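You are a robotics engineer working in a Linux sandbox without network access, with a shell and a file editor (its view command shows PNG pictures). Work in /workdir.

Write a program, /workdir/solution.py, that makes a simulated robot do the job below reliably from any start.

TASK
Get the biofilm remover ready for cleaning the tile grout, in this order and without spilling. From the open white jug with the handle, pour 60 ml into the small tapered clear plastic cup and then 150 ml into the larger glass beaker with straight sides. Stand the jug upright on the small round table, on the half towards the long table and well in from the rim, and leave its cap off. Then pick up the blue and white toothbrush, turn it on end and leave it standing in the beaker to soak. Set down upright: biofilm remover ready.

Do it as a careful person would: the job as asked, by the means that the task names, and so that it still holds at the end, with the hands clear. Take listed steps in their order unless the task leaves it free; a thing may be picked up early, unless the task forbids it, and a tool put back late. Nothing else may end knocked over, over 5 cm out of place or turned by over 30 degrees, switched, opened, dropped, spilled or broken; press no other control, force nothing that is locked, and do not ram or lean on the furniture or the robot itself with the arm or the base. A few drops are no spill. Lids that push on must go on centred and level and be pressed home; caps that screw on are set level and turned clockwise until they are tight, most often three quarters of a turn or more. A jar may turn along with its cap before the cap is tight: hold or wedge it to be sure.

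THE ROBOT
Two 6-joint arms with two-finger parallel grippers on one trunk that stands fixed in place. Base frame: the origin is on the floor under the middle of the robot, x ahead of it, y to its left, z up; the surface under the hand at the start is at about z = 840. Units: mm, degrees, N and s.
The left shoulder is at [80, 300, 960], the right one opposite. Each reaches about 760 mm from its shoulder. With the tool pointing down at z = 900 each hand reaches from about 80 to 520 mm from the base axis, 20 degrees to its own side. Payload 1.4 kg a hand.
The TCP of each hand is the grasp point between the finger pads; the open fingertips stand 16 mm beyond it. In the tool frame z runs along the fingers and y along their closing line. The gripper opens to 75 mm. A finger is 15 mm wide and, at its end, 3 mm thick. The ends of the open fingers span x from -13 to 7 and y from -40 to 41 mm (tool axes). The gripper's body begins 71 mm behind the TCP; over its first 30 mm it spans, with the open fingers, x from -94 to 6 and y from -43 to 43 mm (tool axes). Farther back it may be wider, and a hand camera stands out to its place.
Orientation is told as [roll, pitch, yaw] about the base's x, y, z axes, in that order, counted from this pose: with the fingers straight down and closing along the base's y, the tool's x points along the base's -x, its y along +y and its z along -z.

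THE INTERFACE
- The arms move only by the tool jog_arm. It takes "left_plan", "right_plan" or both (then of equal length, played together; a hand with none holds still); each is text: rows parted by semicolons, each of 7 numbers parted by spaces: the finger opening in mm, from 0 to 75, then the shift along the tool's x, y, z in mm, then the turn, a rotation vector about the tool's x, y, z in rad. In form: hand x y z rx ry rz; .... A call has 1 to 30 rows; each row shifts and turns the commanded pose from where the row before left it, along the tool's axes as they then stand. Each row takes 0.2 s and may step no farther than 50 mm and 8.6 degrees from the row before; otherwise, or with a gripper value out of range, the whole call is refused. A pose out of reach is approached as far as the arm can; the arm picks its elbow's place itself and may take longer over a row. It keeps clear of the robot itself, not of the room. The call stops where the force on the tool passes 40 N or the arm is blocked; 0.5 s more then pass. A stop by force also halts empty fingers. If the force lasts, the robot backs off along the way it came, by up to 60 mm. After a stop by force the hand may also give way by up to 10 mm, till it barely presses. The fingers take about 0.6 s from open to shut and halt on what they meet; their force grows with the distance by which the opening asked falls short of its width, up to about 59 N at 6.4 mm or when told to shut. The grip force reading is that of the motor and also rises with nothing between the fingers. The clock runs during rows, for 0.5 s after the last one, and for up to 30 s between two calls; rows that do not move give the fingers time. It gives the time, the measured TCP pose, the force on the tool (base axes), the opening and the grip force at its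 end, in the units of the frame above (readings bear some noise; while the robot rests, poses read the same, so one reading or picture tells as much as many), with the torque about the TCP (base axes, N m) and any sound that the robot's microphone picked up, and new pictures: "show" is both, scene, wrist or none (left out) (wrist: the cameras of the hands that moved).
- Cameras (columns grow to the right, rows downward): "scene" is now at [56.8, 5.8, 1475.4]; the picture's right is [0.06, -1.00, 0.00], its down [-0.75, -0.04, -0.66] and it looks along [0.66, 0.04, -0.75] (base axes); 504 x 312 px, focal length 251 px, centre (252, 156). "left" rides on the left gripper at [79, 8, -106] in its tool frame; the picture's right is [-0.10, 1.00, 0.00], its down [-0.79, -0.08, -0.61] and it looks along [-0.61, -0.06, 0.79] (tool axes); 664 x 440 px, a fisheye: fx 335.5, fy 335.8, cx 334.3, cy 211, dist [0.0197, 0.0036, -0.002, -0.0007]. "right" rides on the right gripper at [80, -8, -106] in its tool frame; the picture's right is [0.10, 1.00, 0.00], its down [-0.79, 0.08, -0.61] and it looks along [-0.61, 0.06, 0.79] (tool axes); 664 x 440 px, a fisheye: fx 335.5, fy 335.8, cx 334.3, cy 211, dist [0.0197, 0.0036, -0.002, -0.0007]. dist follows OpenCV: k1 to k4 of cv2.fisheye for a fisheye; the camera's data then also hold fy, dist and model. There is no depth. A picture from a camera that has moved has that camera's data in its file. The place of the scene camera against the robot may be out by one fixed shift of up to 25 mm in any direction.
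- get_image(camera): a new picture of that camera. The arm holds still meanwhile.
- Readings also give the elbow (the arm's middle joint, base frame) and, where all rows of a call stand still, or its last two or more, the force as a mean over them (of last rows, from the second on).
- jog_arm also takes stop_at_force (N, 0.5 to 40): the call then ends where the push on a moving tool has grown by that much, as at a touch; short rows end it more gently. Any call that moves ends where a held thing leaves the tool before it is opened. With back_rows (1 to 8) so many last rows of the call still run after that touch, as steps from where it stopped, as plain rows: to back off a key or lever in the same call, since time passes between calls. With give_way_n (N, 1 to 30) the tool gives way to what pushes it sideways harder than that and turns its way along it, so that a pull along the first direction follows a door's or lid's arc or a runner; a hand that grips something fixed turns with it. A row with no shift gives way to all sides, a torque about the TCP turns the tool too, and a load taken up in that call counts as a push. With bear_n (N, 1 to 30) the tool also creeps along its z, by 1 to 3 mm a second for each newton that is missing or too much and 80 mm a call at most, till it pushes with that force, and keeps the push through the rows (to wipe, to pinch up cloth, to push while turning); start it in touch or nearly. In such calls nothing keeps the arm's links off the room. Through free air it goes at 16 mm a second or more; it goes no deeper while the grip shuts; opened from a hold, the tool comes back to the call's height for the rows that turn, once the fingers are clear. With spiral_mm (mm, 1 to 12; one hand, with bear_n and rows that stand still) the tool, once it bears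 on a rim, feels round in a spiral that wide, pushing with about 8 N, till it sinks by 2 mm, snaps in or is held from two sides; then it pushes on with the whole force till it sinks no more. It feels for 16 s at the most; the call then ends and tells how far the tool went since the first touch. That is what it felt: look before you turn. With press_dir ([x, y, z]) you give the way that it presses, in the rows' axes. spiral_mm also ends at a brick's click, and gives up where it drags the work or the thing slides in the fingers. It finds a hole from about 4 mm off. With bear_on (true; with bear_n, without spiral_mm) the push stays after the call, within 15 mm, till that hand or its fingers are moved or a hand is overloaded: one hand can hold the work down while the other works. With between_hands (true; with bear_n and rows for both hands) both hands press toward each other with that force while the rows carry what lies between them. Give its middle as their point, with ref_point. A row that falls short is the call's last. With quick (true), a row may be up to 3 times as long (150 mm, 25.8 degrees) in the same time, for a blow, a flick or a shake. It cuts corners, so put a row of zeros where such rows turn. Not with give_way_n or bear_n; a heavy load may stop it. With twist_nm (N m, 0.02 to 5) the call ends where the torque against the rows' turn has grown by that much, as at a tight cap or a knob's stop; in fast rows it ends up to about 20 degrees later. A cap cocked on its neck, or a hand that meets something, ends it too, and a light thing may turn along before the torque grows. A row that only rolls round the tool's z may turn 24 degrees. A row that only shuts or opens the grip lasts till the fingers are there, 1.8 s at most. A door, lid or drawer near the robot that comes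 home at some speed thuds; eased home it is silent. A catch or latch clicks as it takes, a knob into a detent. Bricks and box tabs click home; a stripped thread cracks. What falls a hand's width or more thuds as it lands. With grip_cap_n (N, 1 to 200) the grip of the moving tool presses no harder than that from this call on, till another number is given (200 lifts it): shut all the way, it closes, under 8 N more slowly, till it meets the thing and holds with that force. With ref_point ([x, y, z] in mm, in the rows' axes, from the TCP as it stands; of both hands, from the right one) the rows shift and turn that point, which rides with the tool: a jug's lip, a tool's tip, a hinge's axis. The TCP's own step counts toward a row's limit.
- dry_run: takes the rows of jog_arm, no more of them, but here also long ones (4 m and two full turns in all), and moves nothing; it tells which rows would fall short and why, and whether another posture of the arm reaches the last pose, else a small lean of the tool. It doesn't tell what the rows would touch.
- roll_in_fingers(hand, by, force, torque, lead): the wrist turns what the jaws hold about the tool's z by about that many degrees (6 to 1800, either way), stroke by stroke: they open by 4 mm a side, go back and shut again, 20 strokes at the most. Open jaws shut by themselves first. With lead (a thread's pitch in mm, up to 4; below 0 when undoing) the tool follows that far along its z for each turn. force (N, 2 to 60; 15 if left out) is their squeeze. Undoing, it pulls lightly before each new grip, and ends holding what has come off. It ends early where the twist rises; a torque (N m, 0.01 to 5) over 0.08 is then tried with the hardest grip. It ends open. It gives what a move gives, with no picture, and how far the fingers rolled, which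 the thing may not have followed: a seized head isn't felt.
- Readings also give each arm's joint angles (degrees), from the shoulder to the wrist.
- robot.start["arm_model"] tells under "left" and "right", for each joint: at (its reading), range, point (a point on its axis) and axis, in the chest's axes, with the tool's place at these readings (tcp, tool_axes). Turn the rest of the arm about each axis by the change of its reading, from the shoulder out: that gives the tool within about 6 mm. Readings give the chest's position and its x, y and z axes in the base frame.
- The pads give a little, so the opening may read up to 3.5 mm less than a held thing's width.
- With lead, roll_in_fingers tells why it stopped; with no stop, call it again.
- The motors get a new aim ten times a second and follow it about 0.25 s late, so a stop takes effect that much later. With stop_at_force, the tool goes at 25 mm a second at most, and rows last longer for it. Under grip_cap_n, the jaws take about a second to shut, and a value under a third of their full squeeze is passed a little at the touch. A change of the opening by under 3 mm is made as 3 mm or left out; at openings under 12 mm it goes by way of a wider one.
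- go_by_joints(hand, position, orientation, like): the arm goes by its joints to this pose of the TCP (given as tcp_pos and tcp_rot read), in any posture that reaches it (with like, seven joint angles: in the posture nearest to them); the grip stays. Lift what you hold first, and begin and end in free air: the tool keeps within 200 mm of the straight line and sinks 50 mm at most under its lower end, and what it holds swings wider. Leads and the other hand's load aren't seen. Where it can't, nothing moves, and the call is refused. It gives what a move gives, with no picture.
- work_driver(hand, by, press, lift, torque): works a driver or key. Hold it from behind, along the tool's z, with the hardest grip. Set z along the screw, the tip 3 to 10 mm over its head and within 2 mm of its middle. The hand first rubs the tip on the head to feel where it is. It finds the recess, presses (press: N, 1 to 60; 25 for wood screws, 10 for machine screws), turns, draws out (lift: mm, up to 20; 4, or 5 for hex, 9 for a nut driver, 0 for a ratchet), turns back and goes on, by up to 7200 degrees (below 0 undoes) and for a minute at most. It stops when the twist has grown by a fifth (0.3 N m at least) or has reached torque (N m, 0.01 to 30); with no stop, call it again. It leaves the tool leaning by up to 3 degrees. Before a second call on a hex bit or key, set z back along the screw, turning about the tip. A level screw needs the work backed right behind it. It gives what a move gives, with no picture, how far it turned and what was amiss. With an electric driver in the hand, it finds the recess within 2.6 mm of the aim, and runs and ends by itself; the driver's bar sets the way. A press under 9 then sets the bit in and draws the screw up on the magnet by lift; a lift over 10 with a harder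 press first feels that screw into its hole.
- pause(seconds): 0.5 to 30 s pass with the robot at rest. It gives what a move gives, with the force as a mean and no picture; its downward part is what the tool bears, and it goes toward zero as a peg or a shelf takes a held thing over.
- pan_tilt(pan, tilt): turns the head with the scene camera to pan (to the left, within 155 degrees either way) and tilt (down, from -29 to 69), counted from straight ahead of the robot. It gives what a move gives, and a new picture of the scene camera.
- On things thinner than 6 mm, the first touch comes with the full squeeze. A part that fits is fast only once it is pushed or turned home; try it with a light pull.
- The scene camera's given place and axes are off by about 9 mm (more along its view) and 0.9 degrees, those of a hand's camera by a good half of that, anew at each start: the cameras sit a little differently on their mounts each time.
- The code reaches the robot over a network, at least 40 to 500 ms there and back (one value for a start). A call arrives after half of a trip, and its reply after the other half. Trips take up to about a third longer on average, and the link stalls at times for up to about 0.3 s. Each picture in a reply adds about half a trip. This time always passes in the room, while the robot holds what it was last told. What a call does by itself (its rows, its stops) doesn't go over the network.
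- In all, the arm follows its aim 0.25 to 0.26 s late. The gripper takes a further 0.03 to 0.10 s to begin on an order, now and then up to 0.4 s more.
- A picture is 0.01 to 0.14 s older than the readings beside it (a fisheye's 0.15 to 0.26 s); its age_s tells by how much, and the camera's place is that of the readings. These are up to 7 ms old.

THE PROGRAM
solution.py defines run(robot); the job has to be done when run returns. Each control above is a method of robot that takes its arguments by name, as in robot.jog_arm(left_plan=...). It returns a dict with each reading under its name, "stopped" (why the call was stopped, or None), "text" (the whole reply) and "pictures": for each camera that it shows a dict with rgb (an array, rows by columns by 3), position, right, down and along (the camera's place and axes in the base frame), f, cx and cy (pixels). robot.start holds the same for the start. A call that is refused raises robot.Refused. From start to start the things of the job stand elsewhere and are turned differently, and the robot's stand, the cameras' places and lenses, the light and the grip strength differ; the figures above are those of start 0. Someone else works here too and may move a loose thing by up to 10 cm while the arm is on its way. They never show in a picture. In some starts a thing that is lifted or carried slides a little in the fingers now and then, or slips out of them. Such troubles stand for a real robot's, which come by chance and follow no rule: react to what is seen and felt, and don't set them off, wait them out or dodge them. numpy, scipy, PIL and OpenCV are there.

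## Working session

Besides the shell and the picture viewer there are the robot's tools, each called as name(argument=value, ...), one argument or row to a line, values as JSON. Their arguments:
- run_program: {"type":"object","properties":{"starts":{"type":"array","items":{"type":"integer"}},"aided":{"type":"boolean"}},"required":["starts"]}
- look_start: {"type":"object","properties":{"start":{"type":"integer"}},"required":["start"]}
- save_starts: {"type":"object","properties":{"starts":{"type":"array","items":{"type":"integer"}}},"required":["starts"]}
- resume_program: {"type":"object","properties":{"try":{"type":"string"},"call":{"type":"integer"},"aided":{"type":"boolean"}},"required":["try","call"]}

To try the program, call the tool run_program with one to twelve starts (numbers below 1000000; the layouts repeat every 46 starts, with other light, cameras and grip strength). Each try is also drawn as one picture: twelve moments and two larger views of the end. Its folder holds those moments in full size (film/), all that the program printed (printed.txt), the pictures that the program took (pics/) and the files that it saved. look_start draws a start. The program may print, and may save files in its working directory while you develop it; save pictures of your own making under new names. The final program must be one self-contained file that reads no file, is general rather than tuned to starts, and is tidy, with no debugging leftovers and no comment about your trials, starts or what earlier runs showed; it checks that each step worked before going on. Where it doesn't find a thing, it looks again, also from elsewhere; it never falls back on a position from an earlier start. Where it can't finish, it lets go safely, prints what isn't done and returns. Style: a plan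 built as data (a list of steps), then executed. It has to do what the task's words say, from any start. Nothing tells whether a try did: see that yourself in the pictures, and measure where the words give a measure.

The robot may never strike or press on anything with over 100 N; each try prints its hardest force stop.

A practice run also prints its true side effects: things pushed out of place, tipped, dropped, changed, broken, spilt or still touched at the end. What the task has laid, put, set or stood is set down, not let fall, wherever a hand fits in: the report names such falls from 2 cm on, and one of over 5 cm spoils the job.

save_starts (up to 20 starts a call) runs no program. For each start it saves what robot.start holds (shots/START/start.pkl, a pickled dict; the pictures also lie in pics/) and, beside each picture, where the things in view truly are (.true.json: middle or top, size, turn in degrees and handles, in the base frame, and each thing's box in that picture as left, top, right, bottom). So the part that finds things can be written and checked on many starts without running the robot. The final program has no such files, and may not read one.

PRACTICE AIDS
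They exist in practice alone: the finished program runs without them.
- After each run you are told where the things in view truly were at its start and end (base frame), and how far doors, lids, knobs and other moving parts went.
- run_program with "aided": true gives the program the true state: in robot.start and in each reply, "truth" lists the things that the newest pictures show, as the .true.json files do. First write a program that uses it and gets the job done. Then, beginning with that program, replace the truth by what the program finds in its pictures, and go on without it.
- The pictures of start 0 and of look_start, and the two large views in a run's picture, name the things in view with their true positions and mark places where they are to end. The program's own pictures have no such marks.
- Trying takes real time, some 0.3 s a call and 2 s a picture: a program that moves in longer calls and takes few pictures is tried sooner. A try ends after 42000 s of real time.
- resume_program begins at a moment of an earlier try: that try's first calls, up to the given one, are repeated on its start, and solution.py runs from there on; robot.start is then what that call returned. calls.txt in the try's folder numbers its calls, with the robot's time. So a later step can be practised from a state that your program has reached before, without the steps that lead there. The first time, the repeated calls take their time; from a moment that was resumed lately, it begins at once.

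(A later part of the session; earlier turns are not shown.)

```bash
cd /workdir; cat src/g_job.py
```

```text
# ---------------------------------------------------------------- the job

SEARCH_STEP = {'pail': 12, 'jug': 12, 'beaker': 4, 'cup': 4, 'brush': 7, 'cap': 7}


class Job:
    def __init__(self, robot):
        self.robot = robot
        self.left, self.right = Arm(robot, 'left'), Arm(robot, 'right')
        self.table, self.load, self.brush_grip = None, None, None
        self.places, self.onset, self.last_seen = {}, None, None

    # ------------------------------------------------------------ helpers

    def posts(self, *without):
        posts = [post for name, pose in self.places.items() if name not in without for post in posts_of(name, pose)]
        if self.table is not None:
            posts += [(*place(self.table, [LONG_TABLE_EDGE + 230, y, 0])[:2], 160, 175) for y in range(500, 1200, 100)]
        return posts

    def travel(self, arm, goal, carried=np.zeros((0, 3))):
        other = self.right if arm is self.left else self.left
        busy = other.cloud()
        if arm is self.left and self.load:
            busy = np.vstack([busy, place(self.load.pose, JUG_CLOUD)])
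        if not arm.follow(plan_travel(arm.hand, arm.pose, goal, self.posts(), busy, carried)):
            raise Trouble('the %s arm met something on its way' % arm.hand)

    def look(self, arm):
        view = arm.picture()
        if level_by_planks(view, self.table, 3.5):
            arm.learn(view)
        return view

    def look_at(self, arm, name, azimuth, distance, slope):
        pose = self.places[name]
        target = pose[0] + THINGS[name].posts[0][2] / 2.5 * UP
        self.travel(arm, plan_look(arm.hand, target, azimuth, distance, slope, self.posts()))
        return self.look(arm)

    # ------------------------------------------------------------ steps

    def survey(self):
        for arm in (self.left, self.right):
            arm.follow([shifted(arm.pose, [-50, 0, 130])])
            self.travel(arm, PARK[arm.hand])
        self.robot.pan_tilt(pan=-12, tilt=42)
        self.first_look()
        middle = place(self.table, [70, 90, 30])
        for azimuth, slope in ((-55, 42), (-25, 36)):
            self.travel(self.left, plan_look('left', middle, azimuth, 360, slope, self.posts()))
            self.look(self.left)
        self.travel(self.left, PARK['left'])

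    def choose_grip(self):
        """The deepest grip on the jug from which both vessels are poured into well."""
        def cost(depth):
            plans = [plan_pour(posts_of(name, self.places[name])[0], body_grip(depth), self.posts('jug'))
                     for name in ('cup', 'beaker')]
            return sum(weight * (plan[0][0] if plan else 1000) for weight, plan in zip((1, 0.5), plans)) - 0.6 * depth

        return body_grip(min((48, 36, 24, 16), key=cost))

    def see_jug(self, azimuth):
        self.refind('jug', self.look_at(self.right, 'jug', azimuth, 300, 27))

    def twist_jug(self):
        """Takes the standing jug by its neck and turns it on the table."""
        arm = self.right
        grip, way = plan_twist(self.places['jug'], self.posts('jug'), self.table)
        start = self.places['jug']
        pose = compose(start, grip)
        arm.opening = NECK_OPENING
        before = backed(pose, 50)
        self.travel(arm, before)
        arm.settle(before)
        if not self.close_look('jug'):
            return
        fix = compose(self.places['jug'], invert(start))
        arm.shift([compose(fix, pose)])
        arm.settle(compose(fix, pose))
        arm.grip(0, grip_cap_n=200)
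        if 25 < arm.width < 42:
            held = compose(invert(compose(fix, start)), arm.pose)
            arm.shift([compose(compose(fix, jug), held) for jug in way[1:]])
            self.places['jug'] = compose(arm.pose, invert(held))
            arm.follow([arm.pose])
        arm.grip(NECK_OPENING + 6)
        arm.follow([backed(arm.pose, 50)], 15)
        arm.opening = WIDE_OPEN

    def grasp_jug(self, grip):
        arm = self.right

        def behind(distance):
            return shifted(compose(self.places['jug'], grip), -distance * self.places['jug'][1][:, 0])

        outside = grip[0][0] + 63.5 + 16
        self.travel(arm, shifted(behind(outside + 55), 15 * UP))
        arm.follow([behind(outside + 25)], 15)
        arm.settle(behind(outside + 25))
        if not self.close_look('jug'):
            return False
        arm.shift([behind(outside + 12)])
        arm.settle(behind(outside + 12), 2.0)
        arm.shift([behind(0)])
        arm.grip(0, grip_cap_n=200)
        if not 52 < arm.width < 68:
            self.leave_jug()
            return False
        self.load = Load(arm, grip)
        self.see_load()
        return True

    def leave_jug(self):
        arm = self.right
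        arm.grip(WIDE_OPEN)
        back = -unit(arm.pose[1][:, 2] * [1, 1, 0])
        start, self.load = arm.pose, None
        arm.follow([shifted(start, 80 * back), shifted(start, 105 * back + 25 * UP)], 15)

    def take_jug(self):
        if self.load:
            return
        grip = self.choose_grip()
        for _ in range(8):
            jug = self.places['jug']
            self.see_jug(radial(jug[0]) + np.clip(wrap(heading_of(jug) - radial(jug[0])), -30, 30))
            if not can_take(self.places['jug'], grip, self.posts('jug')):
                self.twist_jug()
            elif self.grasp_jug(grip):
                self.carry([upright(shifted(self.places.pop('jug'), 45 * UP), 90)])
                return
        raise Trouble('the jug could not be picked up')

    def carry(self, way):
        for stance in way:
            self.bring(stance)
            self.see_load()

    def bring(self, stance):
        self.last_seen = self.load.pose
        if not self.load.move(stance.pose()):
            raise Trouble('the jug met something on its way')

    def recover(self):
        """Takes the hand away from what has slipped out of it, so that this can be looked for."""
        arm = self.right
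        arm.wait(1.0)
        arm.command, arm.opening = arm.read, min(WIDE_OPEN, max(arm.width + 14, 20))
        arm.grip(arm.opening)
        back = -unit(arm.pose[1][:, 2] * [1, 1, 0])
        if self.load:
            middle = place(self.last_seen, JUG_MASS_CENTRE)
            self.places['jug'] = (on_table(middle), rz(heading_of(self.last_seen)))
            arm.follow([shifted(arm.pose, 100 * back + 20 * UP)], 15)
        self.load, self.brush_grip, arm.opening = None, None, WIDE_OPEN
        self.travel(self.left, PARK['left'])
        self.travel(arm, PARK['right'])
        self.first_look()

    def stance(self, side):
        """The held jug's stance, taken as tipping to a side."""
        lip, rot = place(self.load.pose, lip_on_jug(side)), self.load.pose[1]
        axis = rot @ towards(side + 90)
        return Stance(lip, wrap(bearing(axis) - 90 - side), side, math.degrees(math.acos(min(1.0, rot[2, 2]))))

    def straighten(self, stance):
        """Draws the tilted jug back from a vessel and brings it upright."""
        ahead, goals = radial(stance.lip), [beside(stance)]
        for back in (130, 180, 80, 230):
            for swing in (0, -12, 12):
                lip = ARM_BASE['right'] + rz(swing) @ (stance.lip - back * towards(ahead) - ARM_BASE['right'])
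                goals.append(Stance(lip, 0.5 * (stance.heading + ahead), stance.side, 0.0))
        for goal in goals:
            way = plan_carry(stance, goal, self.load.grip, self.posts())
            if way:
                return self.carry(way[1:])
        raise Trouble('there is no way back from the pour')

    def way_to(self, stance):
        """Stances that take the jug to a tilted one, upright for as long as there is room."""
        grip, posts, start = self.load.grip, self.posts(), self.stance(stance.side)
        legs = [plan_carry(start, beside(stance), grip, posts), plan_carry(beside(stance), stance, grip, posts)]
        if all(legs):
            return legs[0][:-1] + [max(legs[0][-1], legs[1][0], key=lambda s: s.lip[2])] + legs[1][1:]
        return plan_carry(start, stance, grip, posts)

    def pour(self, name, amount):
        self.take_jug()
        grip, posts = self.load.grip, self.posts()
        vessel, cloud = posts_of(name, self.places[name])[0], load_cloud(self.load.grip)
        for _, heading, side in plan_pour(vessel, grip, posts)[:12]:
            stances = [pouring_stance(vessel, heading, side, tilt, cloud, posts) for tilt in (TILT_ALIGN, 57, 72, 88)]
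            way = self.way_to(stances[0])
            if way:
                break
        else:
            raise Trouble('there is no way to pour into the ' + name)
        busy = np.vstack([np.vstack([place(s.pose(), JUG_CLOUD), arm_cloud('right', compose(s.pose(), grip))])
                          for s in stances + way])
        self.left.opening = WIDE_OPEN
        self.travel(self.left, plan_watch(vessel, busy, posts, self.watch_height))
        self.refind(name, self.left.picture())
        self.carry(way)
        self.align(name, way[-1])
        self.dose(name, amount, heading, side)
        self.bring(stances[0].raised(20))
        self.straighten(stances[0].raised(20))

    def stand_jug(self):
        self.take_jug()
        self.travel(self.left, PARK['left'])
        load = self.load
        for _, jug in zip(range(12), plan_stand(load.grip, self.posts(), self.table, self.places['brush'])):
            way = plan_carry(self.stance(90), upright(jug, 90), load.grip, self.posts())
            if way:
                break
        else:
            raise Trouble('there is no place to stand the jug')
        self.carry(way)
        for high in (30, 12):
            load.move(shifted(jug, high * UP))
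        for high, borne in ((-8, 1.0), (-3, 0.5), (0, 0.0)):
            load.move(shifted(jug, high * UP), borne)
        self.right.jump(self.right.read)
        self.places['jug'] = (on_table(load.pose[0]), rz(heading_of(load.pose)))
        self.leave_jug()
        self.see_jug(heading_of(jug))

    def grasp_brush(self, grip):
        arm = self.right
        arm.opening = BRUSH_OPENING
        above = shifted(compose(self.places['brush'], grip), 45 * UP)
        self.travel(arm, above)
        arm.settle(above)
        if not self.close_look('brush'):
            return False
        pose = compose(self.places['brush'], grip)
        arm.shift([shifted(pose, 12 * UP)])
        arm.settle(shifted(pose, 12 * UP))
        arm.shift([shifted(pose, -14 * UP)], 6)
        arm.grip(0, grip_cap_n=25)
        held = compose(invert(self.places['brush']), arm.pose)
        self.brush_grip = (np.array([held[0][0], grip[0][1], grip[0][2]]), grip[1])
        away = 12 * unit((pose[0] - self.places['beaker'][0]) * [1, 1, 0])
        arm.follow([shifted(pose, 10 * UP + away / 2), shifted(pose, 45 * UP + away)], 12)
        arm.picture()
        if 7 < arm.width < 22:
            del self.places['brush']
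            return True
        self.brush_grip = None
        arm.grip(BRUSH_OPENING)
        return False

    def lay_brush(self):
        arm, grip = self.right, self.brush_grip
        brush = plan_relay(grip, self.posts(), self.table)
        pose = compose(brush, grip)
        self.travel(arm, shifted(pose, 45 * UP), place(invert(grip), BRUSH_CLOUD))
        arm.follow([shifted(pose, -8 * UP)], 8)
        self.places['brush'], self.brush_grip = brush, None
        arm.grip(BRUSH_OPENING)
        arm.follow([shifted(pose, 50 * UP)], 12)

    def take_brush(self):
        for _ in range(6):
            self.right.opening = WIDE_OPEN
            self.refind('brush', self.look_at(self.right, 'brush', radial(self.places['brush'][0]), 260, 50))
            brush, posts = self.places['brush'], self.posts('brush')
            grip = first_grip(brush, UPENDING_GRIPS, posts, 8)
            if grip is not None:
                if self.grasp_brush(grip):
                    return
            else:
                grip = first_grip(brush, MOVING_GRIPS, posts, 10)
                if grip is None:
                    raise Trouble('the toothbrush is out of reach')
                if self.grasp_brush(grip):
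                    self.lay_brush()
        raise Trouble('the toothbrush could not be picked up')

    def soak_brush(self):
        arm, grip, beaker = self.right, self.brush_grip, self.places['beaker'][0]
        azimuth = plan_dip(beaker, grip, self.posts())

        def at(high, lean=0.0):
            return compose(head_down(beaker + high * UP, azimuth, lean), grip)

        busy = np.vstack([arm_cloud('right', shifted(at(high), -back * towards(azimuth)))
                          for high in (0, 120) for back in (0, 80)])
        self.travel(self.left, plan_watch(posts_of('beaker', self.places['beaker'])[0], busy, self.posts(), 120))
        self.refind('beaker', self.left.picture())
        self.travel(arm, shifted(at(135), -50 * towards(azimuth)), place(invert(grip), BRUSH_CLOUD))
        arm.follow([at(120)], 15)
        arm.settle(at(120))
        self.left.picture()
        arm.picture()
        arm.shift([at(50)])
        arm.settle(at(50))
        self.left.picture()
        arm.shift([at(8), at(-6, 8)], 8)
        self.left.picture()
        self.brush_grip = None
        arm.grip(BRUSH_OPENING + 12)
        arm.follow([shifted(at(10, 4), -70 * towards(azimuth))], 12)
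        self.left.picture()

    def park(self):
        for arm in (self.right, self.left):
            self.travel(arm, PARK[arm.hand])


PLAN = [
    ('look over the table', Job.survey, ()),
    ('pick up the jug', Job.take_jug, ()),
    ('pour 60 ml into the cup', Job.pour, ('cup', 60.0)),
    ('pour 150 ml into the beaker', Job.pour, ('beaker', 150.0)),
    ('stand the jug on the small table', Job.stand_jug, ()),
    ('pick up the toothbrush', Job.take_brush, ()),
    ('stand the toothbrush in the beaker', Job.soak_brush, ()),
    ('take the hands clear', Job.park, ()),
]


def run(robot):
    job = Job(robot)
    for words, step, arguments in PLAN:
        print('##', words)
        for _ in range(4):
            try:
                step(job, *arguments)
                break
            except Dropped:
                print('## dropped')
                job.recover()
```

```bash
cd /workdir; cat src/a_kin.py src/b_geo.py src/c_vis.py
```

```text
"""Doses the biofilm remover into the cup and the beaker, stands the jug back and puts the toothbrush in to soak.

Lengths are in mm, angles in degrees, poses are (position, rotation matrix) in the robot's base frame.
"""
import math

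import cv2
import numpy as np
from scipy.optimize import least_squares
from scipy.spatial import cKDTree
from scipy.spatial.transform import Rotation


class Trouble(Exception):
    """A step could not be done."""


# ---------------------------------------------------------------- kinematics

TABLE = 840.0
UP = np.array([0.0, 0.0, 1.0])
FINGERS_DOWN = np.diag([-1.0, 1.0, -1.0])
ARM_BASE = {'left': np.array([60.0, 300.0, 960.0]), 'right': np.array([60.0, -300.0, 960.0])}
SHOULDER, UPPER_ARM, FOREARM, ELBOW_OFFSET, WRIST = 20.0, 264.0, 252.2, 13.77, 74.0
WRIST_TO_TCP = np.array([44.0, 0.0, 166.3])
JOINT_LOW = np.array([-148.0, -88.0, 15.0, -88.0, -88.0, -118.0])
JOINT_HIGH = np.array([148.0, 118.0, 175.0, 88.0, 88.0, 118.0])
STIFFNESS = np.array([80.0, 80.0, 80.0, 10.0, 10.0, 10.0])
CAMERA_ON_TOOL = {'left': np.array([79.0, 8.0, -106.0]), 'right': np.array([80.0, -8.0, -106.0])}


def rx(angle):
    c, s = math.cos(math.radians(angle)), math.sin(math.radians(angle))
    return np.array([[1, 0, 0], [0, c, -s], [0, s, c]])


def ry(angle):
    c, s = math.cos(math.radians(angle)), math.sin(math.radians(angle))
    return np.array([[c, 0, s], [0, 1, 0], [-s, 0, c]])


def rz(angle):
    c, s = math.cos(math.radians(angle)), math.sin(math.radians(angle))
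    return np.array([[c, -s, 0], [s, c, 0], [0, 0, 1]])


def turn(vector):
    return Rotation.from_rotvec(np.radians(vector)).as_matrix()


def turn_of(matrix):
    return np.degrees(Rotation.from_matrix(matrix).as_rotvec())


def wrap(angle):
    return (angle + 180.0) % 360.0 - 180.0


def bearing(vector):
    return math.degrees(math.atan2(vector[1], vector[0]))


def towards(azimuth):
    return rz(azimuth)[:, 0]


def on_table(xy, height=0.0):
    return np.array([xy[0], xy[1], TABLE + height])


def aim(azimuth, dip):
    """Tool rotation with the fingers along an azimuth, dipped below level, closing horizontally."""
    return rz(azimuth) @ ry(dip - 90) @ FINGERS_DOWN


def compose(a, b):
    return a[0] + a[1] @ b[0], a[1] @ b[1]


def invert(a):
    return -a[1].T @ a[0], a[1].T


def place(pose, points):
    return pose[0] + np.asarray(points, float) @ pose[1].T


def blend(a, b, share):
    return a[0] + share * (b[0] - a[0]), a[1] @ turn(share * turn_of(a[1].T @ b[1]))


def chain(hand, q):
    """Tool pose, and a point on each joint's axis with its direction."""
    yaw = rz(q[0])
    shoulder = ARM_BASE[hand] + SHOULDER * yaw[:, 0]
    elbow = shoulder + UPPER_ARM * (yaw @ ry(q[1]))[:, 2]
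    wrist = elbow + FOREARM * (yaw @ ry(q[1] + q[2] - ELBOW_OFFSET))[:, 2]
    link = yaw @ ry(q[1] + q[2] + q[3])
    centre = wrist + WRIST * link[:, 2]
    rot = link @ rx(q[4]) @ rz(q[5])
    points = np.array([ARM_BASE[hand], shoulder, elbow, wrist, centre, centre])
    axes = np.array([UP, yaw[:, 1], yaw[:, 1], yaw[:, 1], link[:, 0], rot[:, 2]])
    return (centre + rot @ WRIST_TO_TCP, rot), points, axes


def joints(hand, pose):
    """Joint angles for a tool pose, and the reach that is left to spare."""
    centre = pose[0] - pose[1] @ WRIST_TO_TCP - ARM_BASE[hand]
    yaw = bearing(centre)
    m = rz(-yaw) @ pose[1]
    slope = math.degrees(math.atan2(m[0, 2], m[2, 2]))
    slope += 360 * (slope < -60)
    out = math.hypot(centre[0], centre[1]) - SHOULDER - WRIST * math.sin(math.radians(slope))
    high = centre[2] - WRIST * math.cos(math.radians(slope))
    span = math.hypot(out, high)
    bend = math.acos(min(1.0, max(-1.0, (span ** 2 - UPPER_ARM ** 2 - FOREARM ** 2) / (2 * UPPER_ARM * FOREARM))))
    lean = math.degrees(math.atan2(out, high)
                        - math.atan2(FOREARM * math.sin(bend), UPPER_ARM + FOREARM * math.cos(bend)))
    elbow = math.degrees(bend) + ELBOW_OFFSET
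    swing = math.degrees(math.asin(min(1.0, max(-1.0, -m[1, 2]))))
    roll = math.degrees(math.atan2(m[1, 0], m[1, 1]))
    return np.array([yaw, lean, elbow, slope - lean - elbow, swing, roll]), UPPER_ARM + FOREARM - span


def ease(hand, pose):
    """How far a pose lies within the arm's limits: in mm of reach, a degree of a joint counting as 2 mm."""
    q, spare = joints(hand, pose)
    return min(spare, 2 * np.min(JOINT_HIGH - q), 2 * np.min(np.delete(q - JOINT_LOW, 2)))


def give(hand, q, centre_of_mass):
    """Degrees by which each joint yields to one newton hanging at a point of the tool."""
    pose, points, axes = chain(hand, q)
    torque = np.sum(axes * np.cross(place(pose, centre_of_mass) - points, -UP), axis=1) / 1000
    return np.degrees(torque / STIFFNESS)


# ---------------------------------------------------------------- shapes

def block(x, y, z, step=16.0):
    axes = [np.linspace(a, b, int(abs(b - a) / step) + 2) for a, b in (x, y, z)]
    return np.stack(np.meshgrid(*axes), -1).reshape(-1, 3)


def ring(radius, z, x=0.0, count=16):
    angle = (np.arange(count) + 0.5) * 2 * np.pi / count
    return np.c_[x + radius * np.cos(angle), radius * np.sin(angle), np.full(count, float(z))]


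def rounded(back, front, half, corner, z):
    """Outline of a rectangle with round corners."""
    points = ring(corner, z)
    points[:, 0] += np.where(points[:, 0] > 0, front - corner, back + corner)
    points[:, 1] += np.sign(points[:, 1]) * (half - corner)
    return points


# The small table's frame lies in the middle of its oval top, with x towards the long table.
OVAL = np.array([345.0, 250.0])
LONG_TABLE_EDGE = 260.0


def inside(table, points):
    """About how far points lie within the small table's rim."""
    local = place(invert(table), points)[..., :2]
    size = np.linalg.norm(local / OVAL, axis=-1) + 1e-9
    return (1 - size) * size / (np.linalg.norm(local / OVAL ** 2, axis=-1) + 1e-12)


# The jug's frame stands in the middle of its foot, with x towards the spout.
NECK = np.array([42.0, 0.0, 196.0])
NECK_RADIUS = 17.5
JUG_CLOUD = np.vstack([rounded(-63.5, 63.5, 32, 14, z) for z in np.linspace(0, 135, 10)]
                      + [block((-32, 32), (y, y), (0, 135)) for y in (-32, 32)]
                      + [ring(r, z, NECK[0]) for r, z in ((23, 160), (NECK_RADIUS, 175), (NECK_RADIUS, 196))]
                      + [block((-60, 12), (-8, 8), (150, 190))])
JUG_MASS_CENTRE = np.array([0.0, 0.0, 55.0])
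JUG_FOOT = rounded(-63.5, 63.5, 32, 14, 0.0)
JUG_FOOT = np.vstack([JUG_FOOT, block((-32, 32), (-32, 32), (0, 0), 21)])
BRUSH_CLOUD = np.c_[np.linspace(-95, 95, 12), np.zeros(12), np.full(12, 5.0)]
HAND_BODY = np.vstack([block((-94, 7), (-52, 52), (-101, -71), 24), block((-78, -10), (-34, 34), (-240, -101), 24),
                       block((7, 60), (-12, 12), (-118, -98), 24), block((60, 100), (-22, 22), (-126, -90), 24)])
WIDE_OPEN, NECK_OPENING, BRUSH_OPENING = 75.0, 52.0, 38.0


def hand_cloud(opening):
    """Points on the fingers, the gripper's body and its camera, in the tool's frame."""
    fingers = [[x, side * (opening / 2 + 3 + 19 * t), 16 - 87 * t] for t in np.linspace(0, 1, 7)
               for x in np.linspace(-13 - 81 * t, 7, 6) for side in (-1, 1)]
    return np.vstack([fingers, HAND_BODY])


HAND_CLOUD = hand_cloud(64.0)


def arm_cloud(hand, pose):
    """Points on the hand and around the forearm."""
    _, points, _ = chain(hand, joints(hand, pose)[0])
    line = np.vstack([np.linspace(points[2], points[3], 10), np.linspace(points[3], points[4], 3)])
    return np.vstack([place(pose, HAND_CLOUD)] + [line + 38 * way for way in np.r_[np.eye(3), -np.eye(3)]])


def headroom(points, posts, side, floor=0.0):
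    """Least height of the points over the table and over the posts (x, y, radius, height) that they come near."""
    below = np.full(len(points), floor)
    for x, y, radius, height in posts:
        near = (points[:, 0] - x) ** 2 + (points[:, 1] - y) ** 2 < (radius + side) ** 2
        below[near] = np.maximum(below[near], height)
    return np.min(points[:, 2] - TABLE - below)


def room(points, posts):
    """Least distance of the points from the posts, sideways or above."""
    posts = np.reshape(posts, (-1, 4))
    beside = np.hypot(points[:, :1] - posts[:, 0], points[:, 1:2] - posts[:, 1]) - posts[:, 2]
    return np.min(np.maximum(beside, points[:, 2:] - TABLE - posts[:, 3]), initial=300.0)


def shifted(pose, by):
    return pose[0] + by, pose[1]


def backed(pose, distance):
    return shifted(pose, -distance * pose[1][:, 2])


def heading_of(pose):
    return bearing(pose[1][:, 0])


def radial(point):
    """Azimuth of a point as seen from the right shoulder."""
    return bearing(point[:2] - ARM_BASE['right'][:2])


# ---------------------------------------------------------------- pictures

PLANK, PLANK_SKEW = 75.3, 19.0


def blur(image, sigma):
    return cv2.GaussianBlur(image, (0, 0), sigma)


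def unit(vectors):
    return vectors / (np.linalg.norm(vectors, axis=-1, keepdims=True) + 1e-9)


def lookup(image, uv):
    """Image values at pixel positions of any shape; zero outside the picture."""
    flat = uv.reshape(-1, 2).astype(np.float32)
    rows = np.zeros(((len(flat) // 1024 + 1) * 1024, 2), np.float32)
    rows[:len(flat)] = flat
    values = cv2.remap(image, rows.reshape(-1, 1024, 2), None, cv2.INTER_LINEAR)
    return values.reshape(len(rows), -1)[:len(flat)].reshape(uv.shape[:-1] + image.shape[2:])


class View:
    """A picture with its camera. `pose` starts as the robot reports it and can be corrected from what is seen."""

    def __init__(self, picture, pivot=None):
        self.rgb = np.asarray(picture['rgb'], np.float32)
        axes = np.array([picture['right'], picture['down'], picture['along']], float).T
        self.pose = self.reported = (np.array(picture['position'], float), Rotation.from_matrix(axes).as_matrix())
        self.pivot = self.pose[0] if pivot is None else pivot
        self.focal = np.array([picture['f'], picture.get('fy', picture['f'])])
        self.centre = np.array([picture['cx'], picture['cy']]) - 0.5
        self.lens = picture.get('dist') if picture.get('model') == 'fisheye' else None
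        self.open = np.ones(self.rgb.shape[:2], np.float32)
        self.fields = {}

    def bend(self, angle):
        k, square = self.lens, angle * angle
        return angle * (1 + square * (k[0] + square * (k[1] + square * (k[2] + square * k[3]))))

    def pixels(self, local):
        """Pixel positions of points given in the camera's frame."""
        if self.lens is None:
            scale = 1 / np.maximum(local[..., 2:], 1.0)
        else:
            off = np.hypot(local[..., :1], local[..., 1:2]) + 1e-6
            scale = self.bend(np.minimum(np.arctan2(off, local[..., 2:]), 1.5)) / off
        return self.centre + self.focal * scale * local[..., :2]

    def project(self, points):
        return self.pixels((points - self.pose[0]) @ self.pose[1])

    def rays(self, uv):
        """Directions, in the camera's frame, of pixel positions."""
        flat = (uv - self.centre) / self.focal
        off = np.linalg.norm(flat, axis=-1, keepdims=True) + 1e-9
        angle = np.arctan(off) if self.lens is None else off
        for _ in range(0 if self.lens is None else 3):
            angle = angle * off / self.bend(angle)
        return np.concatenate([flat / off * np.sin(angle), np.cos(angle)], -1)

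    def ground(self, uv, height=0.0):
        """Where the rays through pixels meet a level plane; very far away for those that do not."""
        rays = self.rays(uv) @ self.pose[1].T
        return self.pose[0] + rays * (self.pose[0][2] - TABLE - height) / np.maximum(-rays[..., 2:], 1e-3)

    def field(self, name):
        if name not in self.fields:
            self.fields[name] = getattr(self, 'make_' + name)().astype(np.float32)
        return self.fields[name]

    def make_red(self):
        r, g, _ = cv2.split(blur(self.rgb, 0.7))
        return np.clip(((r - g) / (r + g + 12) - 0.12) / 0.16, 0, 1)

    def make_blue(self):
        r, g, b = cv2.split(blur(self.rgb, 0.6))
        return np.clip((b - np.maximum(r, g)) / (b + r + 12) / 0.14, 0, 1)

    def make_yellow(self):
        r, g, b = cv2.split(blur(self.rgb, 0.6))
        return np.clip(((g - b) / (g + b + 12) - 0.22) / 0.15, 0, 1) * (r > g)

    def make_green(self):
        r, g, b = cv2.split(blur(self.rgb, 0.6))
        return np.clip(((g - np.maximum(r, b)) / (g + r + 12) - 0.04) / 0.08, 0, 1)

    def make_pale(self):
        r, g, b = cv2.split(blur(self.rgb, 0.6))
        high, low = np.maximum(np.maximum(r, g), b), np.minimum(np.minimum(r, g), b)
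        return np.clip((0.24 - (high - low) / (high + low + 12)) / 0.12, 0, 1) * np.clip(high / 25 - 1, 0, 1)

    def make_light(self):
        return np.log(self.rgb + 14)

    def make_edges(self):
        """Edge strength against the surroundings, with its direction as a doubled angle."""
        smooth = blur(self.field('light'), 0.7)
        gx, gy = (cv2.Scharr(smooth, -1, *order) / 32 for order in ((1, 0), (0, 1)))
        xx, yy, xy = ((a * b).mean(2) for a, b in ((gx, gx), (gy, gy), (gx, gy)))
        level = np.maximum(blur(xx + yy, 2.0) * 1.5, xx + yy) + 0.014 ** 2
        return np.dstack([xx - yy, 2 * xy]) / level[..., None] * self.open[..., None]

    def edges(self, sigma):
        if sigma not in self.fields:
            self.fields[sigma] = blur(self.field('edges'), sigma) * math.hypot(1.2, sigma) / 1.2
        return self.fields[sigma]

    def cover(self, hand, opening):
        """Blinds the parts of a hand's picture that show its own gripper."""
        side = 1 if hand == 'left' else -1
        axes = np.array([[-0.10 * side, 1.0, 0.0], [-0.79, -0.08 * side, -0.61], [-0.61, -0.06 * side, 0.79]]).T
        inner = opening / 2 - 2
        parts = [block((-94, 10), (-66, 66), (-72, -66), 12)]
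        parts += [np.array([[x, way * (inner + y), z] for x, y, z in
                            ((9, 0, 18), (-15, 0, 18), (9, 7, 18), (9, 0, -70), (9, 30, -70), (-94, 0, -70),
                             (-94, 30, -70))]) for way in (-1, 1)]
        for part in parts:
            hull = cv2.convexHull(self.pixels((part - CAMERA_ON_TOOL[hand]) @ axes).astype(np.int32))
            cv2.fillConvexPoly(self.open, hull, 0.0)
        self.open = cv2.erode(self.open, np.ones((5, 5), np.uint8))


def refine(score, start, spread, rounds=8, count=160):
    """Climbs to the nearest peak of a score that takes many parameter sets at once."""
    random = np.random.default_rng(0)
    middle, shape = np.array(start, float), np.diag(np.square(np.array(spread, float)))
    for _ in range(rounds):
        tries = middle + random.standard_normal((count, len(middle))) @ np.linalg.cholesky(shape).T
        best = tries[np.argsort(-score(tries))[:count // 8]]
        shape = 0.25 * shape + 0.75 * (best - middle).T @ (best - middle) / len(best)
        middle = best.mean(0)
    return middle, float(score(middle[None])[0])


def plank_marks(view):
    """Pixels on the dark gaps between red planks, and pixels a little further along each gap."""
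    smooth = blur(view.field('light')[..., 0], 1.1)
    xx, yy, xy = (cv2.Sobel(smooth, -1, *order) / 4 for order in ((2, 0), (0, 2), (1, 1)))
    depth = (xx + yy) / 2 + np.hypot((xx - yy) / 2, xy)
    v, u = np.nonzero((depth > 0.018) & (view.open > 0))
    angle = 0.5 * np.arctan2(2 * xy[v, u], xx[v, u] - yy[v, u])
    uv, across = np.c_[u, v].astype(float), np.c_[np.cos(angle), np.sin(angle)]
    before, here, after = (lookup(depth, uv + k * across) for k in (-1, 0, 1))
    sides = [lookup(view.field('red'), uv + k * across) for k in (-5, 5)]
    keep = (here > before) & (here >= after) & (np.minimum(*sides) > 0.8)
    uv += across * np.clip(0.5 * (before - after) / (before - 2 * here + after - 1e-9), -1, 1)[:, None]
    return uv[keep], (uv + 2 * across[:, ::-1] * [1, -1])[keep]


def plank_heading(view, table):
    """Azimuth of the small table's planks, from a camera whose pose is about right."""
    points = view.ground(plank_marks(view)[0])
    points = points[inside(table, points) > 10][:, :2]
    azimuths = bearing(table[1][:, 0]) + PLANK_SKEW + np.arange(-25, 25, 0.2)
    across = points @ np.array([np.sin(np.radians(azimuths)), -np.cos(np.radians(azimuths))])
    strength = [np.abs(np.exp(2j * np.pi * across / (PLANK * k)).sum(0)) for k in np.arange(0.94, 1.07, 0.01)]
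    return float(azimuths[np.max(strength, axis=0).argmax()])


def level_by_planks(view, table, doubt):
    """Corrects a camera's turn and height so that the planks lie flat, evenly spaced and along their heading.

    `doubt` is how far, in degrees, the pose may be out. Returns how well the planks tell the pose (0 = not at all).
    """
    marks = [view.rays(uv) @ view.pose[1].T for uv in plank_marks(view)]
    eye, high = view.pose[0], view.pose[0][2] - TABLE
    along, across = (table[1] @ rz(PLANK_SKEW)).T[:2]
    spots = [ray * high / np.maximum(-ray[:, 2:], 1e-3) for ray in marks]
    keep = ((marks[0][:, 2] < -0.17) & (inside(table, eye + spots[0]) > -40)
            & (np.abs(unit(spots[1] - spots[0]) @ along) > 0.92))
    rays = marks[0][keep]
    if len(rays) < 60:
        return 0.0
    rays = rays[np.linspace(0, len(rays) - 1, min(len(rays), 240)).astype(int)]
    limits = np.array([doubt, doubt, doubt, 3.0 + doubt])

    def phases(sets):
        turned = np.einsum('nij,mj->nmi', turn(sets[:, :3]), rays)
        return (turned @ across) * (high + sets[:, 3:4]) / np.maximum(-turned[..., 2], 0.05) * 2 * np.pi / PLANK

    def score(sets):
        return np.abs(np.exp(1j * phases(sets)).mean(1)) - 0.01 * np.square(sets / limits).sum(1)

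    sets = np.random.default_rng(0).standard_normal((2500, 4)) * limits
    best = max((refine(score, start, limits / 3, 6, 80) for start in sets[np.argsort(-score(sets))[:4]]),
               key=lambda found: found[1])[0]
    reach = high / -(rays @ turn(best[:3]).T)[:, 2]
    pixel = np.maximum(reach / view.focal[0] * np.hypot(1, reach / high * np.abs(rays @ across)), 0.5)

    def misses(p):
        return np.angle(np.exp(1j * (phases(p[None])[0] - p[4]))) * PLANK / (2 * np.pi) / pixel

    start = np.r_[best, np.angle(np.exp(1j * phases(best[None])).mean())]
    for scale in (3.0, 1.0):
        start = least_squares(lambda p: np.r_[misses(p), p[:4] / limits * 2], start, loss='cauchy', f_scale=scale).x
    good = np.abs(misses(start)) < 1.5
    lines = np.round((phases(start[None])[0] - start[4])[good] / (2 * np.pi))
    if good.mean() < 0.5 or np.linalg.norm(start[:3]) > 3 * doubt or np.sum(np.unique(lines, return_counts=True)[1] >= 8) < 3:
        return 0.0
    swung = view.pivot + turn(start[:3]) @ (eye - view.pivot)
    view.pose = (np.r_[swung[:2], eye[2] + start[3]], turn(start[:3]) @ view.pose[1])
    return float(good.mean())
```

```bash
cd /workdir; cat src/d_things.py src/d_x_gauge.py src/f_arm.py
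```

```text
# ---------------------------------------------------------------- the things and how they look

def tube(path, radius, step=7.0):
    """Samples (point, direction, radius) along a line of points."""
    path, samples = np.array(path, float), []
    for a, b in zip(path, path[1:]):
        count = max(1, round(np.linalg.norm(b - a) / step))
        samples += [np.r_[a + (b - a) * (k + 0.5) / count, unit(b - a), radius] for k in range(count)]
    return np.array(samples)


def loop(points, step=7.0):
    """Samples (point, direction) round a closed line."""
    return tube(np.vstack([points, points[:1]]), 0.0, step)[:, :6]


def flanks(samples, eye):
    """The two edges that a tube shows to an eye, as samples and their outward normals."""
    normals = unit(np.cross(samples[:, 3:6], samples[:, :3] - eye))
    normals = np.vstack([normals, -normals])
    samples = np.vstack([samples, samples])
    return np.hstack([samples[:, :3] + normals * samples[:, 6:], samples[:, 3:6]]), normals


def cone_sides(eye, x, low, high, step=7.0):
    """The two side edges of an upright round thing between two (radius, z)."""
    off = eye[:2] - [x, 0]
    slope = (high[0] - low[0]) / (high[1] - low[1])
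    spread = math.degrees(math.acos(np.clip((low[0] + slope * (eye[2] - low[1])) / np.linalg.norm(off), -1, 1)))
    ways = [towards(bearing(off) + side * spread) for side in (-1, 1)]
    return np.vstack([tube([r * way + [x, 0, z] for r, z in (low, high)], 0.0, step) for way in ways])[:, :6]


def facing(samples, eye):
    """Those samples of an anticlockwise level loop that are on the near side."""
    return samples[np.sum(np.cross(samples[:, 3:6], UP) * (eye - samples[:, :3]), axis=1) > 0]


class Thing:
    """A shape: its edges and colour marks as an eye sees them, and the posts (x, radius, height) that bound it."""
    round, posts, sure = True, (), 0.3

    def outline(self, eye):
        return np.zeros((0, 6))

    def marks(self, eye):
        return []


class Vessel(Thing):
    """A clear round vessel; its rim and foot both show all round."""

    def __init__(self, foot, rim, height, wall, floor):
        self.foot, self.radius, self.height, self.wall, self.floor = foot, rim, height, wall, floor
        self.rim, self.base = loop(ring(rim, height, count=32)), loop(ring(foot, 1.0, count=20))
        self.posts = [(0, rim + 1.5, height)]

    def outline(self, eye):
        sides = cone_sides(eye, 0, (self.foot, 2), (self.radius - 0.8, self.height - 2), 4.5)
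        return np.vstack([self.rim, self.base, sides])

    def marks(self, eye):
        return [('red', np.vstack([ring(self.foot / 2, 0, count=4), [[0, 0, self.height / 3]]]), -0.15)]

    def inner(self, z):
        return self.foot + (self.radius - 0.8 - self.foot) * z / self.height - self.wall

    def volume(self, z):
        low, high = self.inner(self.floor), self.inner(z)
        return np.pi * (z - self.floor) * (low * low + low * high + high * high) / 3000


class Pail(Thing):
    posts = [(0, 108, 186)]
    lid, base = loop(ring(106, 179, count=48), 14), loop(ring(90, 1, count=40), 14)

    def outline(self, eye):
        top = self.lid if eye[2] > 200 else facing(self.lid, eye)
        return np.vstack([top, facing(self.base, eye), cone_sides(eye, 0, (90, 4), (100, 140), 10)])

    def marks(self, eye):
        return [('pale', np.vstack([ring(90, 175), ring(80, 110), ring(75, 15)]), 0.3)]


class Cap(Thing):
    posts = [(0, 22, 22)]

    def marks(self, eye):
        return [('yellow', np.vstack([ring(17, 21), ring(8, 21)]), 0.7), ('yellow', ring(32, 16), -0.7)]


class Jug(Thing):
    round, posts = False, [(-34, 37, 190), (0, 34, 190), (34, 37, 196)]
    corners = [(tube([(49.5 * a, 18 * b, 6), (49.5 * a, 18 * b, 132)], 14), a, b) for a in (-1, 1) for b in (-1, 1)]
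    base = loop(rounded(-62.5, 62.5, 31, 13, 1.0))
    mouth = loop(ring(NECK_RADIUS - 1, 196, NECK[0], 20))
    handle = tube([(6, 0, 168), (-2, 0, 180), (-8, 0, 183), (-40, 0, 183), (-50, 0, 177), (-52, 0, 158)], 7.5, 6)

    def outline(self, eye):
        parts = [facing(self.base, eye), flanks(self.handle, eye)[0],
                 self.mouth if eye[2] > 200 else facing(self.mouth, eye),
                 cone_sides(eye, NECK[0], (NECK_RADIUS, 173), (NECK_RADIUS, 195), 4.5)]
        for samples, a, b in self.corners:
            edges, normals = flanks(samples, eye)
            parts.append(edges[(normals[:, 0] * a >= 0) & (normals[:, 1] * b > 0)])
        return np.vstack(parts)

    def marks(self, eye):
        body = np.vstack([rounded(-57, 57, 26, 10, z)[::2] for z in (12, 70, 135)] + [ring(9, 182, NECK[0], 6)])
        side = 32 * np.sign(eye[1])
        label = [('green', block((-45, 45), (side, side), (35, 60), 30), 0.1 * np.sign(side))]
        return [('red', body, -0.5), ('pale', body, 0.25)] + (label if abs(eye[1]) > 32 + 0.3 * abs(eye[0]) else [])


class Brush(Thing):
    """The toothbrush's frame lies on the table under its middle, with x towards the head."""
    round, posts = False, [(x, 11, 17) for x in range(-85, 86, 17)]
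    shaft = np.vstack([tube([(-88, 0, 4.5), (-10, 0, 4.5)], 6.3), tube([(10, 0, 3.5), (60, 0, 3.5)], 3.8)])

    def outline(self, eye):
        return flanks(self.shaft, eye)[0]

    def marks(self, eye):
        def line(a, b):
            return block((a, b), (0, 0), (7, 7), 4)[::4]

        white = np.vstack([line(-92, -76), line(3, 19)])
        return [('blue', line(-71, -2), 0.6), ('blue', white, -0.3), ('red', line(25, 90), -0.3),
                ('blue', block((-60, -10), (-17, 17), (2, 2), 40), -0.4)]


THINGS = {'pail': Pail(), 'jug': Jug(), 'beaker': Vessel(34.5, 35.5, 95.0, 1.5, 2.0),
          'cup': Vessel(22.0, 29.5, 68.0, 0.8, 1.5), 'brush': Brush(), 'cap': Cap()}


def posts_of(name, pose):
    return [(*place(pose, [x, 0, 0])[:2], radius, height) for x, radius, height in THINGS[name].posts]


# ---------------------------------------------------------------- finding things

def likeness(view, thing, positions, rotations, sigma, alike=False):
    """How well a picture shows a thing in each of many poses; `alike` if the poses differ only a little."""
    eyes = np.einsum('nji,nj->ni', rotations, view.pose[0] - positions)
    sides = np.zeros(len(eyes)) if alike else np.round(np.arctan2(eyes[:, 1], eyes[:, 0]) * 5)
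    origins, axes = (positions - view.pose[0]) @ view.pose[1], rotations.transpose(0, 2, 1) @ view.pose[1]
    origins, axes, scores = origins.astype(np.float32), axes.astype(np.float32), np.zeros(len(eyes))
    for side in np.unique(sides):
        chosen = np.nonzero(sides == side)[0]
        eye = np.median(eyes[chosen], axis=0)
        outline, marks = thing.outline(eye).astype(np.float32), thing.marks(eye)
        for part in np.array_split(chosen, len(chosen) // 3000 + 1):
            if len(outline):
                points = origins[part, None] + outline[:, :3] @ axes[part]
                uv = view.pixels(points)
                way = unit(view.pixels(points + outline[:, 3:] @ axes[part]) - uv)
                edges = lookup(view.edges(sigma), uv)
                scores[part] += np.mean(edges[..., 0] * (way[..., 1] ** 2 - way[..., 0] ** 2)
                                        - edges[..., 1] * 2 * way[..., 0] * way[..., 1], axis=1)
            for colour, points, weight in marks:
                uv = view.pixels(origins[part, None] + points.astype(np.float32) @ axes[part])
                scores[part] += weight * np.mean(lookup(view.field(colour), uv) * lookup(view.open, uv), axis=1)
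    return scores


def standing(sets):
    """Poses on the table from rows of x, y and heading."""
    return np.c_[sets[:, :2], np.full(len(sets), TABLE)], turn(sets[:, 2:3] * UP)


def sharpness(view, position, step):
    """The blur of the edges, in pixels, that suits a search in steps of so many mm."""
    pixels = 0.45 * step * view.focal[0] / np.linalg.norm(position - view.pose[0])
    return min((1.0, 1.5, 2.2, 3.2, 4.5), key=lambda sigma: abs(sigma - pixels))


def search(views, thing, spots, headings, step):
    """The pose on the table, from among spots and headings, that the pictures show best, and its score."""
    middle = on_table(spots.mean(0))

    def score(sets, step, alike=False):
        total = 0.0
        for view in views:
            if thing.round:
                off = view.pose[0][:2] - sets[:, :2]
                sets = np.c_[sets[:, :2], np.degrees(np.arctan2(off[:, 1], off[:, 0]))]
            total = total + likeness(view, thing, *standing(sets), sharpness(view, middle, step), alike)
        return total / len(views)

    sets = np.vstack([np.c_[spots[:, :2], np.full(len(spots), heading)] for heading in headings])
    scores, found = score(sets, step), []
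    for _ in range(5):
        best = sets[np.argmax(scores)]
        scores[(np.hypot(*(sets - best)[:, :2].T) < 2.5 * step) & (np.abs(wrap(sets[:, 2] - best[2])) < 35)] = -9
        best = refine(lambda s: score(s, step, True), best, (step / 2, step / 2, 6), 3, 80)[0]
        found.append(refine(lambda s: score(s, 0, True), best, (step / 4, step / 4, 3), 5, 80))
    best, value = max(found, key=lambda one: one[1])
    return (on_table(best), rz(best[2])), value


def locate(view, thing, pose, reach, lean=1.5):
    """The pose near a given one that one picture shows best, and its score. The thing may be shifted every way."""
    middle = place(pose, [0, 0, thing.posts[0][2] / 2])
    sight = unit(middle - view.pose[0])
    aside = unit(np.cross(UP, sight))
    axes = np.array([aside, np.cross(sight, aside), sight])

    def poses(sets):
        leaning = turn(sets[:, 3:] * [1, 1, not thing.round])
        return middle + sets[:, :3] @ axes + leaning @ (pose[0] - middle), leaning @ pose[1]

    def score(sets, step):
        strange = np.square(sets / [reach, reach, reach, 2 * lean, 2 * lean, 4 * lean]).sum(1)
        return likeness(view, thing, *poses(sets), sharpness(view, middle, step), True) - 0.012 * strange

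    step = reach / 7
    sets = np.vstack([block((-reach, reach), (-reach, reach), (deep, deep), step)[::2] for deep in (-reach / 2, 0, reach / 2)])
    sets = np.c_[sets, 0 * sets]
    scores, found = score(sets, step), []
    for _ in range(4):
        best = sets[np.argmax(scores)]
        scores[np.hypot(*(sets - best)[:, :2].T) < 2.5 * step] = -9
        best = refine(lambda s: score(s, step, ), best, (step / 2, step / 2, reach / 3, lean, lean, 2 * lean), 3, 120)[0]
        found.append(refine(lambda s: score(s, 0), best, (step / 3, step / 3, reach / 5, lean / 2, lean / 2, lean), 6, 120))
    best, value = max(found, key=lambda one: one[1])
    positions, rotations = poses(best[None])
    return (positions[0], rotations[0]), value


def find_table(view):
    """The small table's pose from the scene camera: a red oval that runs into the long table at one end."""
    red = blur(view.field('red'), 1.5)
    rim = ring(1.0, 0.0, count=48) * np.r_[OVAL, 0]
    free = rim[rim[:, 0] < 0.4 * OVAL[0]]
    outward = unit(free / np.r_[OVAL, 1] ** 2)
    beyond = block((LONG_TABLE_EDGE + 100, LONG_TABLE_EDGE + 400), (0, 500), (0, 0), 150)

    def score(sets, band):
        positions, rotations = standing(sets)

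        def redness(points):
            return lookup(red, view.project(positions[:, None] + points @ rotations.transpose(0, 2, 1))).mean(1)

        return (redness(free - band * outward) - redness(free + band * outward - 22 * UP)
                + 0.3 * redness(0.6 * rim) + 0.3 * redness(beyond))

    sets = block((350, 1100), (-700, 500), (0, 0), 35)[::2]
    sets = np.vstack([sets + [0, 0, heading] for heading in range(0, 360, 20)])
    best = refine(lambda s: score(s, 25), sets[np.argmax(score(sets, 35))], (25, 25, 12))[0]
    table = (on_table(best), rz(best[2]))
    table = (table[0], rz(plank_heading(view, table) - PLANK_SKEW))
    level_by_planks(view, table, 1.2)
    best, value = refine(lambda s: score(np.c_[s, np.full(len(s), bearing(table[1][:, 0]))], 9), best[:2], (15, 15))
    return (on_table(best), table[1]), value


# ---------------------------------------------------------------- watching a vessel fill

class Gauge:
    """Compares pictures of a vessel from a resting camera, each sampled on an upright plane through the vessel."""

    def __init__(self, view, vessel, pose):
        self.vessel, self.fix = vessel, compose(invert(view.reported), view.pose)
        eye = place(invert(pose), view.pose[0])
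        step = 0.8 * np.linalg.norm(eye) / view.focal[0]
        aside = unit(np.cross(UP, eye))
        below = vessel.radius * eye[2] / (np.linalg.norm(eye[:2]) - vessel.radius) + 8
        across, high = np.meshgrid(np.arange(-vessel.radius - 12, vessel.radius + 12, step),
                                   np.arange(-below, vessel.height + 5, step))
        grid = across[..., None] * aside + high[..., None] * UP
        self.grid = place(pose, grid)
        rays = unit(grid - eye)
        along = grid[..., None, :] + np.arange(-60, 60, 0.5)[:, None] * rays[..., None, :]
        within = ((np.hypot(along[..., 0], along[..., 1]) < vessel.inner(along[..., 2]) - 1.5)
                  & (along[..., 2] > vessel.floor))
        self.lowest = np.where(within, along[..., 2], np.inf).min(-1)
        self.highest = np.where(within, along[..., 2], -np.inf).max(-1)
        self.first = self.last = self.patch(view)

    def patch(self, view):
        view.pose = compose(view.reported, self.fix)
        return lookup(blur(view.field('light'), 0.6), view.project(self.grid))

    def stir(self, view):
        """The share of the vessel's floor that has changed since the last picture."""
        patch = self.patch(view)
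        old, new = (blur(p, 0.8) - blur(p, 7) for p in (self.last, patch))
        self.last = patch
        change = np.abs(new - old).mean(2)
        slope = np.hypot(*np.gradient(old.mean(2)))
        moved = change > 3.2 * np.median(change) + 0.6 * cv2.dilate(slope, np.ones((3, 3))) + 0.004
        return float(moved[self.lowest < self.vessel.floor + 5].mean())


# ---------------------------------------------------------------- the arms

class Dropped(Exception):
    """What the hand held has left it."""


class Arm:
    """One arm. `read` is the tool's pose as the motors tell it, `pose` the same corrected by its camera."""

    def __init__(self, robot, hand):
        self.robot, self.hand = robot, hand
        self.note(robot.start)
        self.command, self.opening = self.read, WIDE_OPEN
        self.error = (np.zeros(3), np.eye(3))

    def note(self, reply):
        roll, pitch, yaw = reply[self.hand + '_tcp_rot']
        self.read = (np.array(reply[self.hand + '_tcp_pos'], float), rz(yaw) @ ry(pitch) @ rx(roll) @ FINGERS_DOWN)
        self.width, self.squeeze = reply[self.hand + '_width'], reply[self.hand + '_finger_force']
        self.time = reply['time_s']
        return reply

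    @property
    def pose(self):
        return compose(self.read, self.error)

    def as_read(self, pose):
        return compose(pose, invert(self.error))

    def cloud(self):
        return arm_cloud(self.hand, self.pose)

    def picture(self, timed=False):
        """A view from the hand; a timed one takes longer but tells when it was taken."""
        if timed:
            reply = self.note(self.robot.jog_arm(**{self.hand + '_plan': '%.1f 0 0 0 0 0 0' % self.opening},
                                                 show='wrist'))
        else:
            reply = self.robot.get_image(camera=self.hand)
        picture = reply['pictures'][self.hand]
        view = View(picture, self.read[0])
        view.cover(self.hand, self.width)
        view.mount = compose(invert(self.read), view.reported)
        view.pose, view.time = compose(self.pose, view.mount), self.time - timed * picture['age_s']
        return view

    def learn(self, view):
        """Takes over what a corrected picture tells about the tool's true pose."""
        shift, twist = compose(invert(self.read), compose(view.pose, invert(view.mount)))
        self.error = (0.5 * shift, twist)

    def play(self, commands, **options):
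        """Sends commanded poses as rows; False if the arm was stopped on the way."""
        for first in range(0, len(commands), 30):
            rows = []
            for pose in commands[first:first + 30]:
                shift, rot = compose(invert(self.command), pose)
                rows.append('%.1f %.3f %.3f %.3f %.5f %.5f %.5f' % (self.opening, *shift, *np.radians(turn_of(rot))))
                self.command = pose
            stopped = self.note(self.robot.jog_arm(**{self.hand + '_plan': ';'.join(rows)}, **options))['stopped']
            if stopped:
                self.command = self.read
                if 'held thing left' in stopped:
                    raise Dropped()
                return False
        return True

    def follow(self, poses, step=36.0):
        """Moves through poses by straight steps; False if the arm was stopped."""
        commands, last = [], self.command
        for pose in map(self.as_read, poses):
            count = int(max(np.linalg.norm(pose[0] - last[0]) / (1.3 * step),
                            np.linalg.norm(turn_of(last[1].T @ pose[1])) / 8)) + 1
            commands += [blend(last, pose, (k + 1) / count) for k in range(count)]
            last = pose
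        return self.play(commands)

    def settle(self, pose, within=2.5):
        """Makes up for the way in which the soft joints leave the tool off a pose."""
        for _ in range(2):
            goal = self.as_read(pose)
            miss, askew = goal[0] - self.read[0], turn_of(goal[1] @ self.read[1].T)
            if np.linalg.norm(miss) < within or np.linalg.norm(miss) > 30 or np.linalg.norm(askew) > 7:
                return
            self.play([(self.command[0] + 0.9 * miss, turn(0.7 * askew) @ self.command[1])])

    def shift(self, poses, step=12.0):
        """Like follow, but keeps the allowance that the command has over the tool's present pose."""
        extra = self.command[0] - self.read[0]
        return self.follow([shifted(pose, extra) for pose in poses], step)

    def grip(self, opening, **options):
        self.opening = opening
        self.play([self.command] * 3, **options)

    def jump(self, command, splits=3):
        """Goes by the joints, which a heavy load does not hinder; in halves where the whole way is refused."""
        angles = Rotation.from_matrix(command[1] @ FINGERS_DOWN).as_euler('xyz', degrees=True)
        try:
            reply = self.note(self.robot.go_by_joints(hand=self.hand, position=command[0].tolist(),
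                                                      orientation=angles.tolist()))
        except self.robot.Refused:
            if not splits:
                return False
            halfway = chain(self.hand, (joints(self.hand, self.command)[0] + joints(self.hand, command)[0]) / 2)[0]
            return self.jump(halfway, splits - 1) and self.jump(command, splits - 1)
        self.command = self.read if reply['stopped'] else command
        return not reply['stopped']

    def wait(self, seconds):
        self.note(self.robot.pause(seconds=float(np.clip(seconds, 0.5, 30))))


class Load:
    """The jug in the right hand. The joints sag under it and stick, and are commanded so as to allow for both."""
    STICKING = np.array([0.25, 0.7, 0.35, 0.6, 0.3, 0.3])

    def __init__(self, arm, grip):
        self.arm, self.grip, self.weight, self.borne = arm, grip, 9.0, 0.0
        self.trail = np.array([self.STICKING, -self.STICKING])

    @property
    def pose(self):
        return compose(self.arm.pose, invert(self.grip))

    def sag(self, q):
        return self.weight * give('right', q, place(invert(self.grip), JUG_MASS_CENTRE))

    def check(self):
        if self.arm.width < 45 or self.arm.squeeze < 10:
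            raise Dropped()

    def move(self, jug, borne=1.0):
        """Brings the jug to a pose, with the arm bearing a share of its weight."""
        goal, now, last = (joints('right', pose)[0] for pose in
                           (self.arm.as_read(compose(jug, self.grip)), self.arm.read, self.arm.command))
        rising, moving = (goal > now).astype(int), np.abs(goal - now) > 0.2
        each = np.arange(6)
        slack = np.where(moving, self.trail[rising, each], now - last - self.borne * self.sag(now))
        command = np.clip(goal - borne * self.sag(goal) - slack * (borne == 1), JOINT_LOW, JOINT_HIGH)
        arrived = self.arm.jump(chain('right', command)[0])
        self.check()
        self.borne, then = borne, joints('right', self.arm.read)[0]
        if arrived and borne == 1:
            change = np.where(moving, then - command - self.sag(then) - slack, 0.0)
            self.trail += 0.45 * change
            self.trail[rising, each] += 0.25 * change
        return arrived
```

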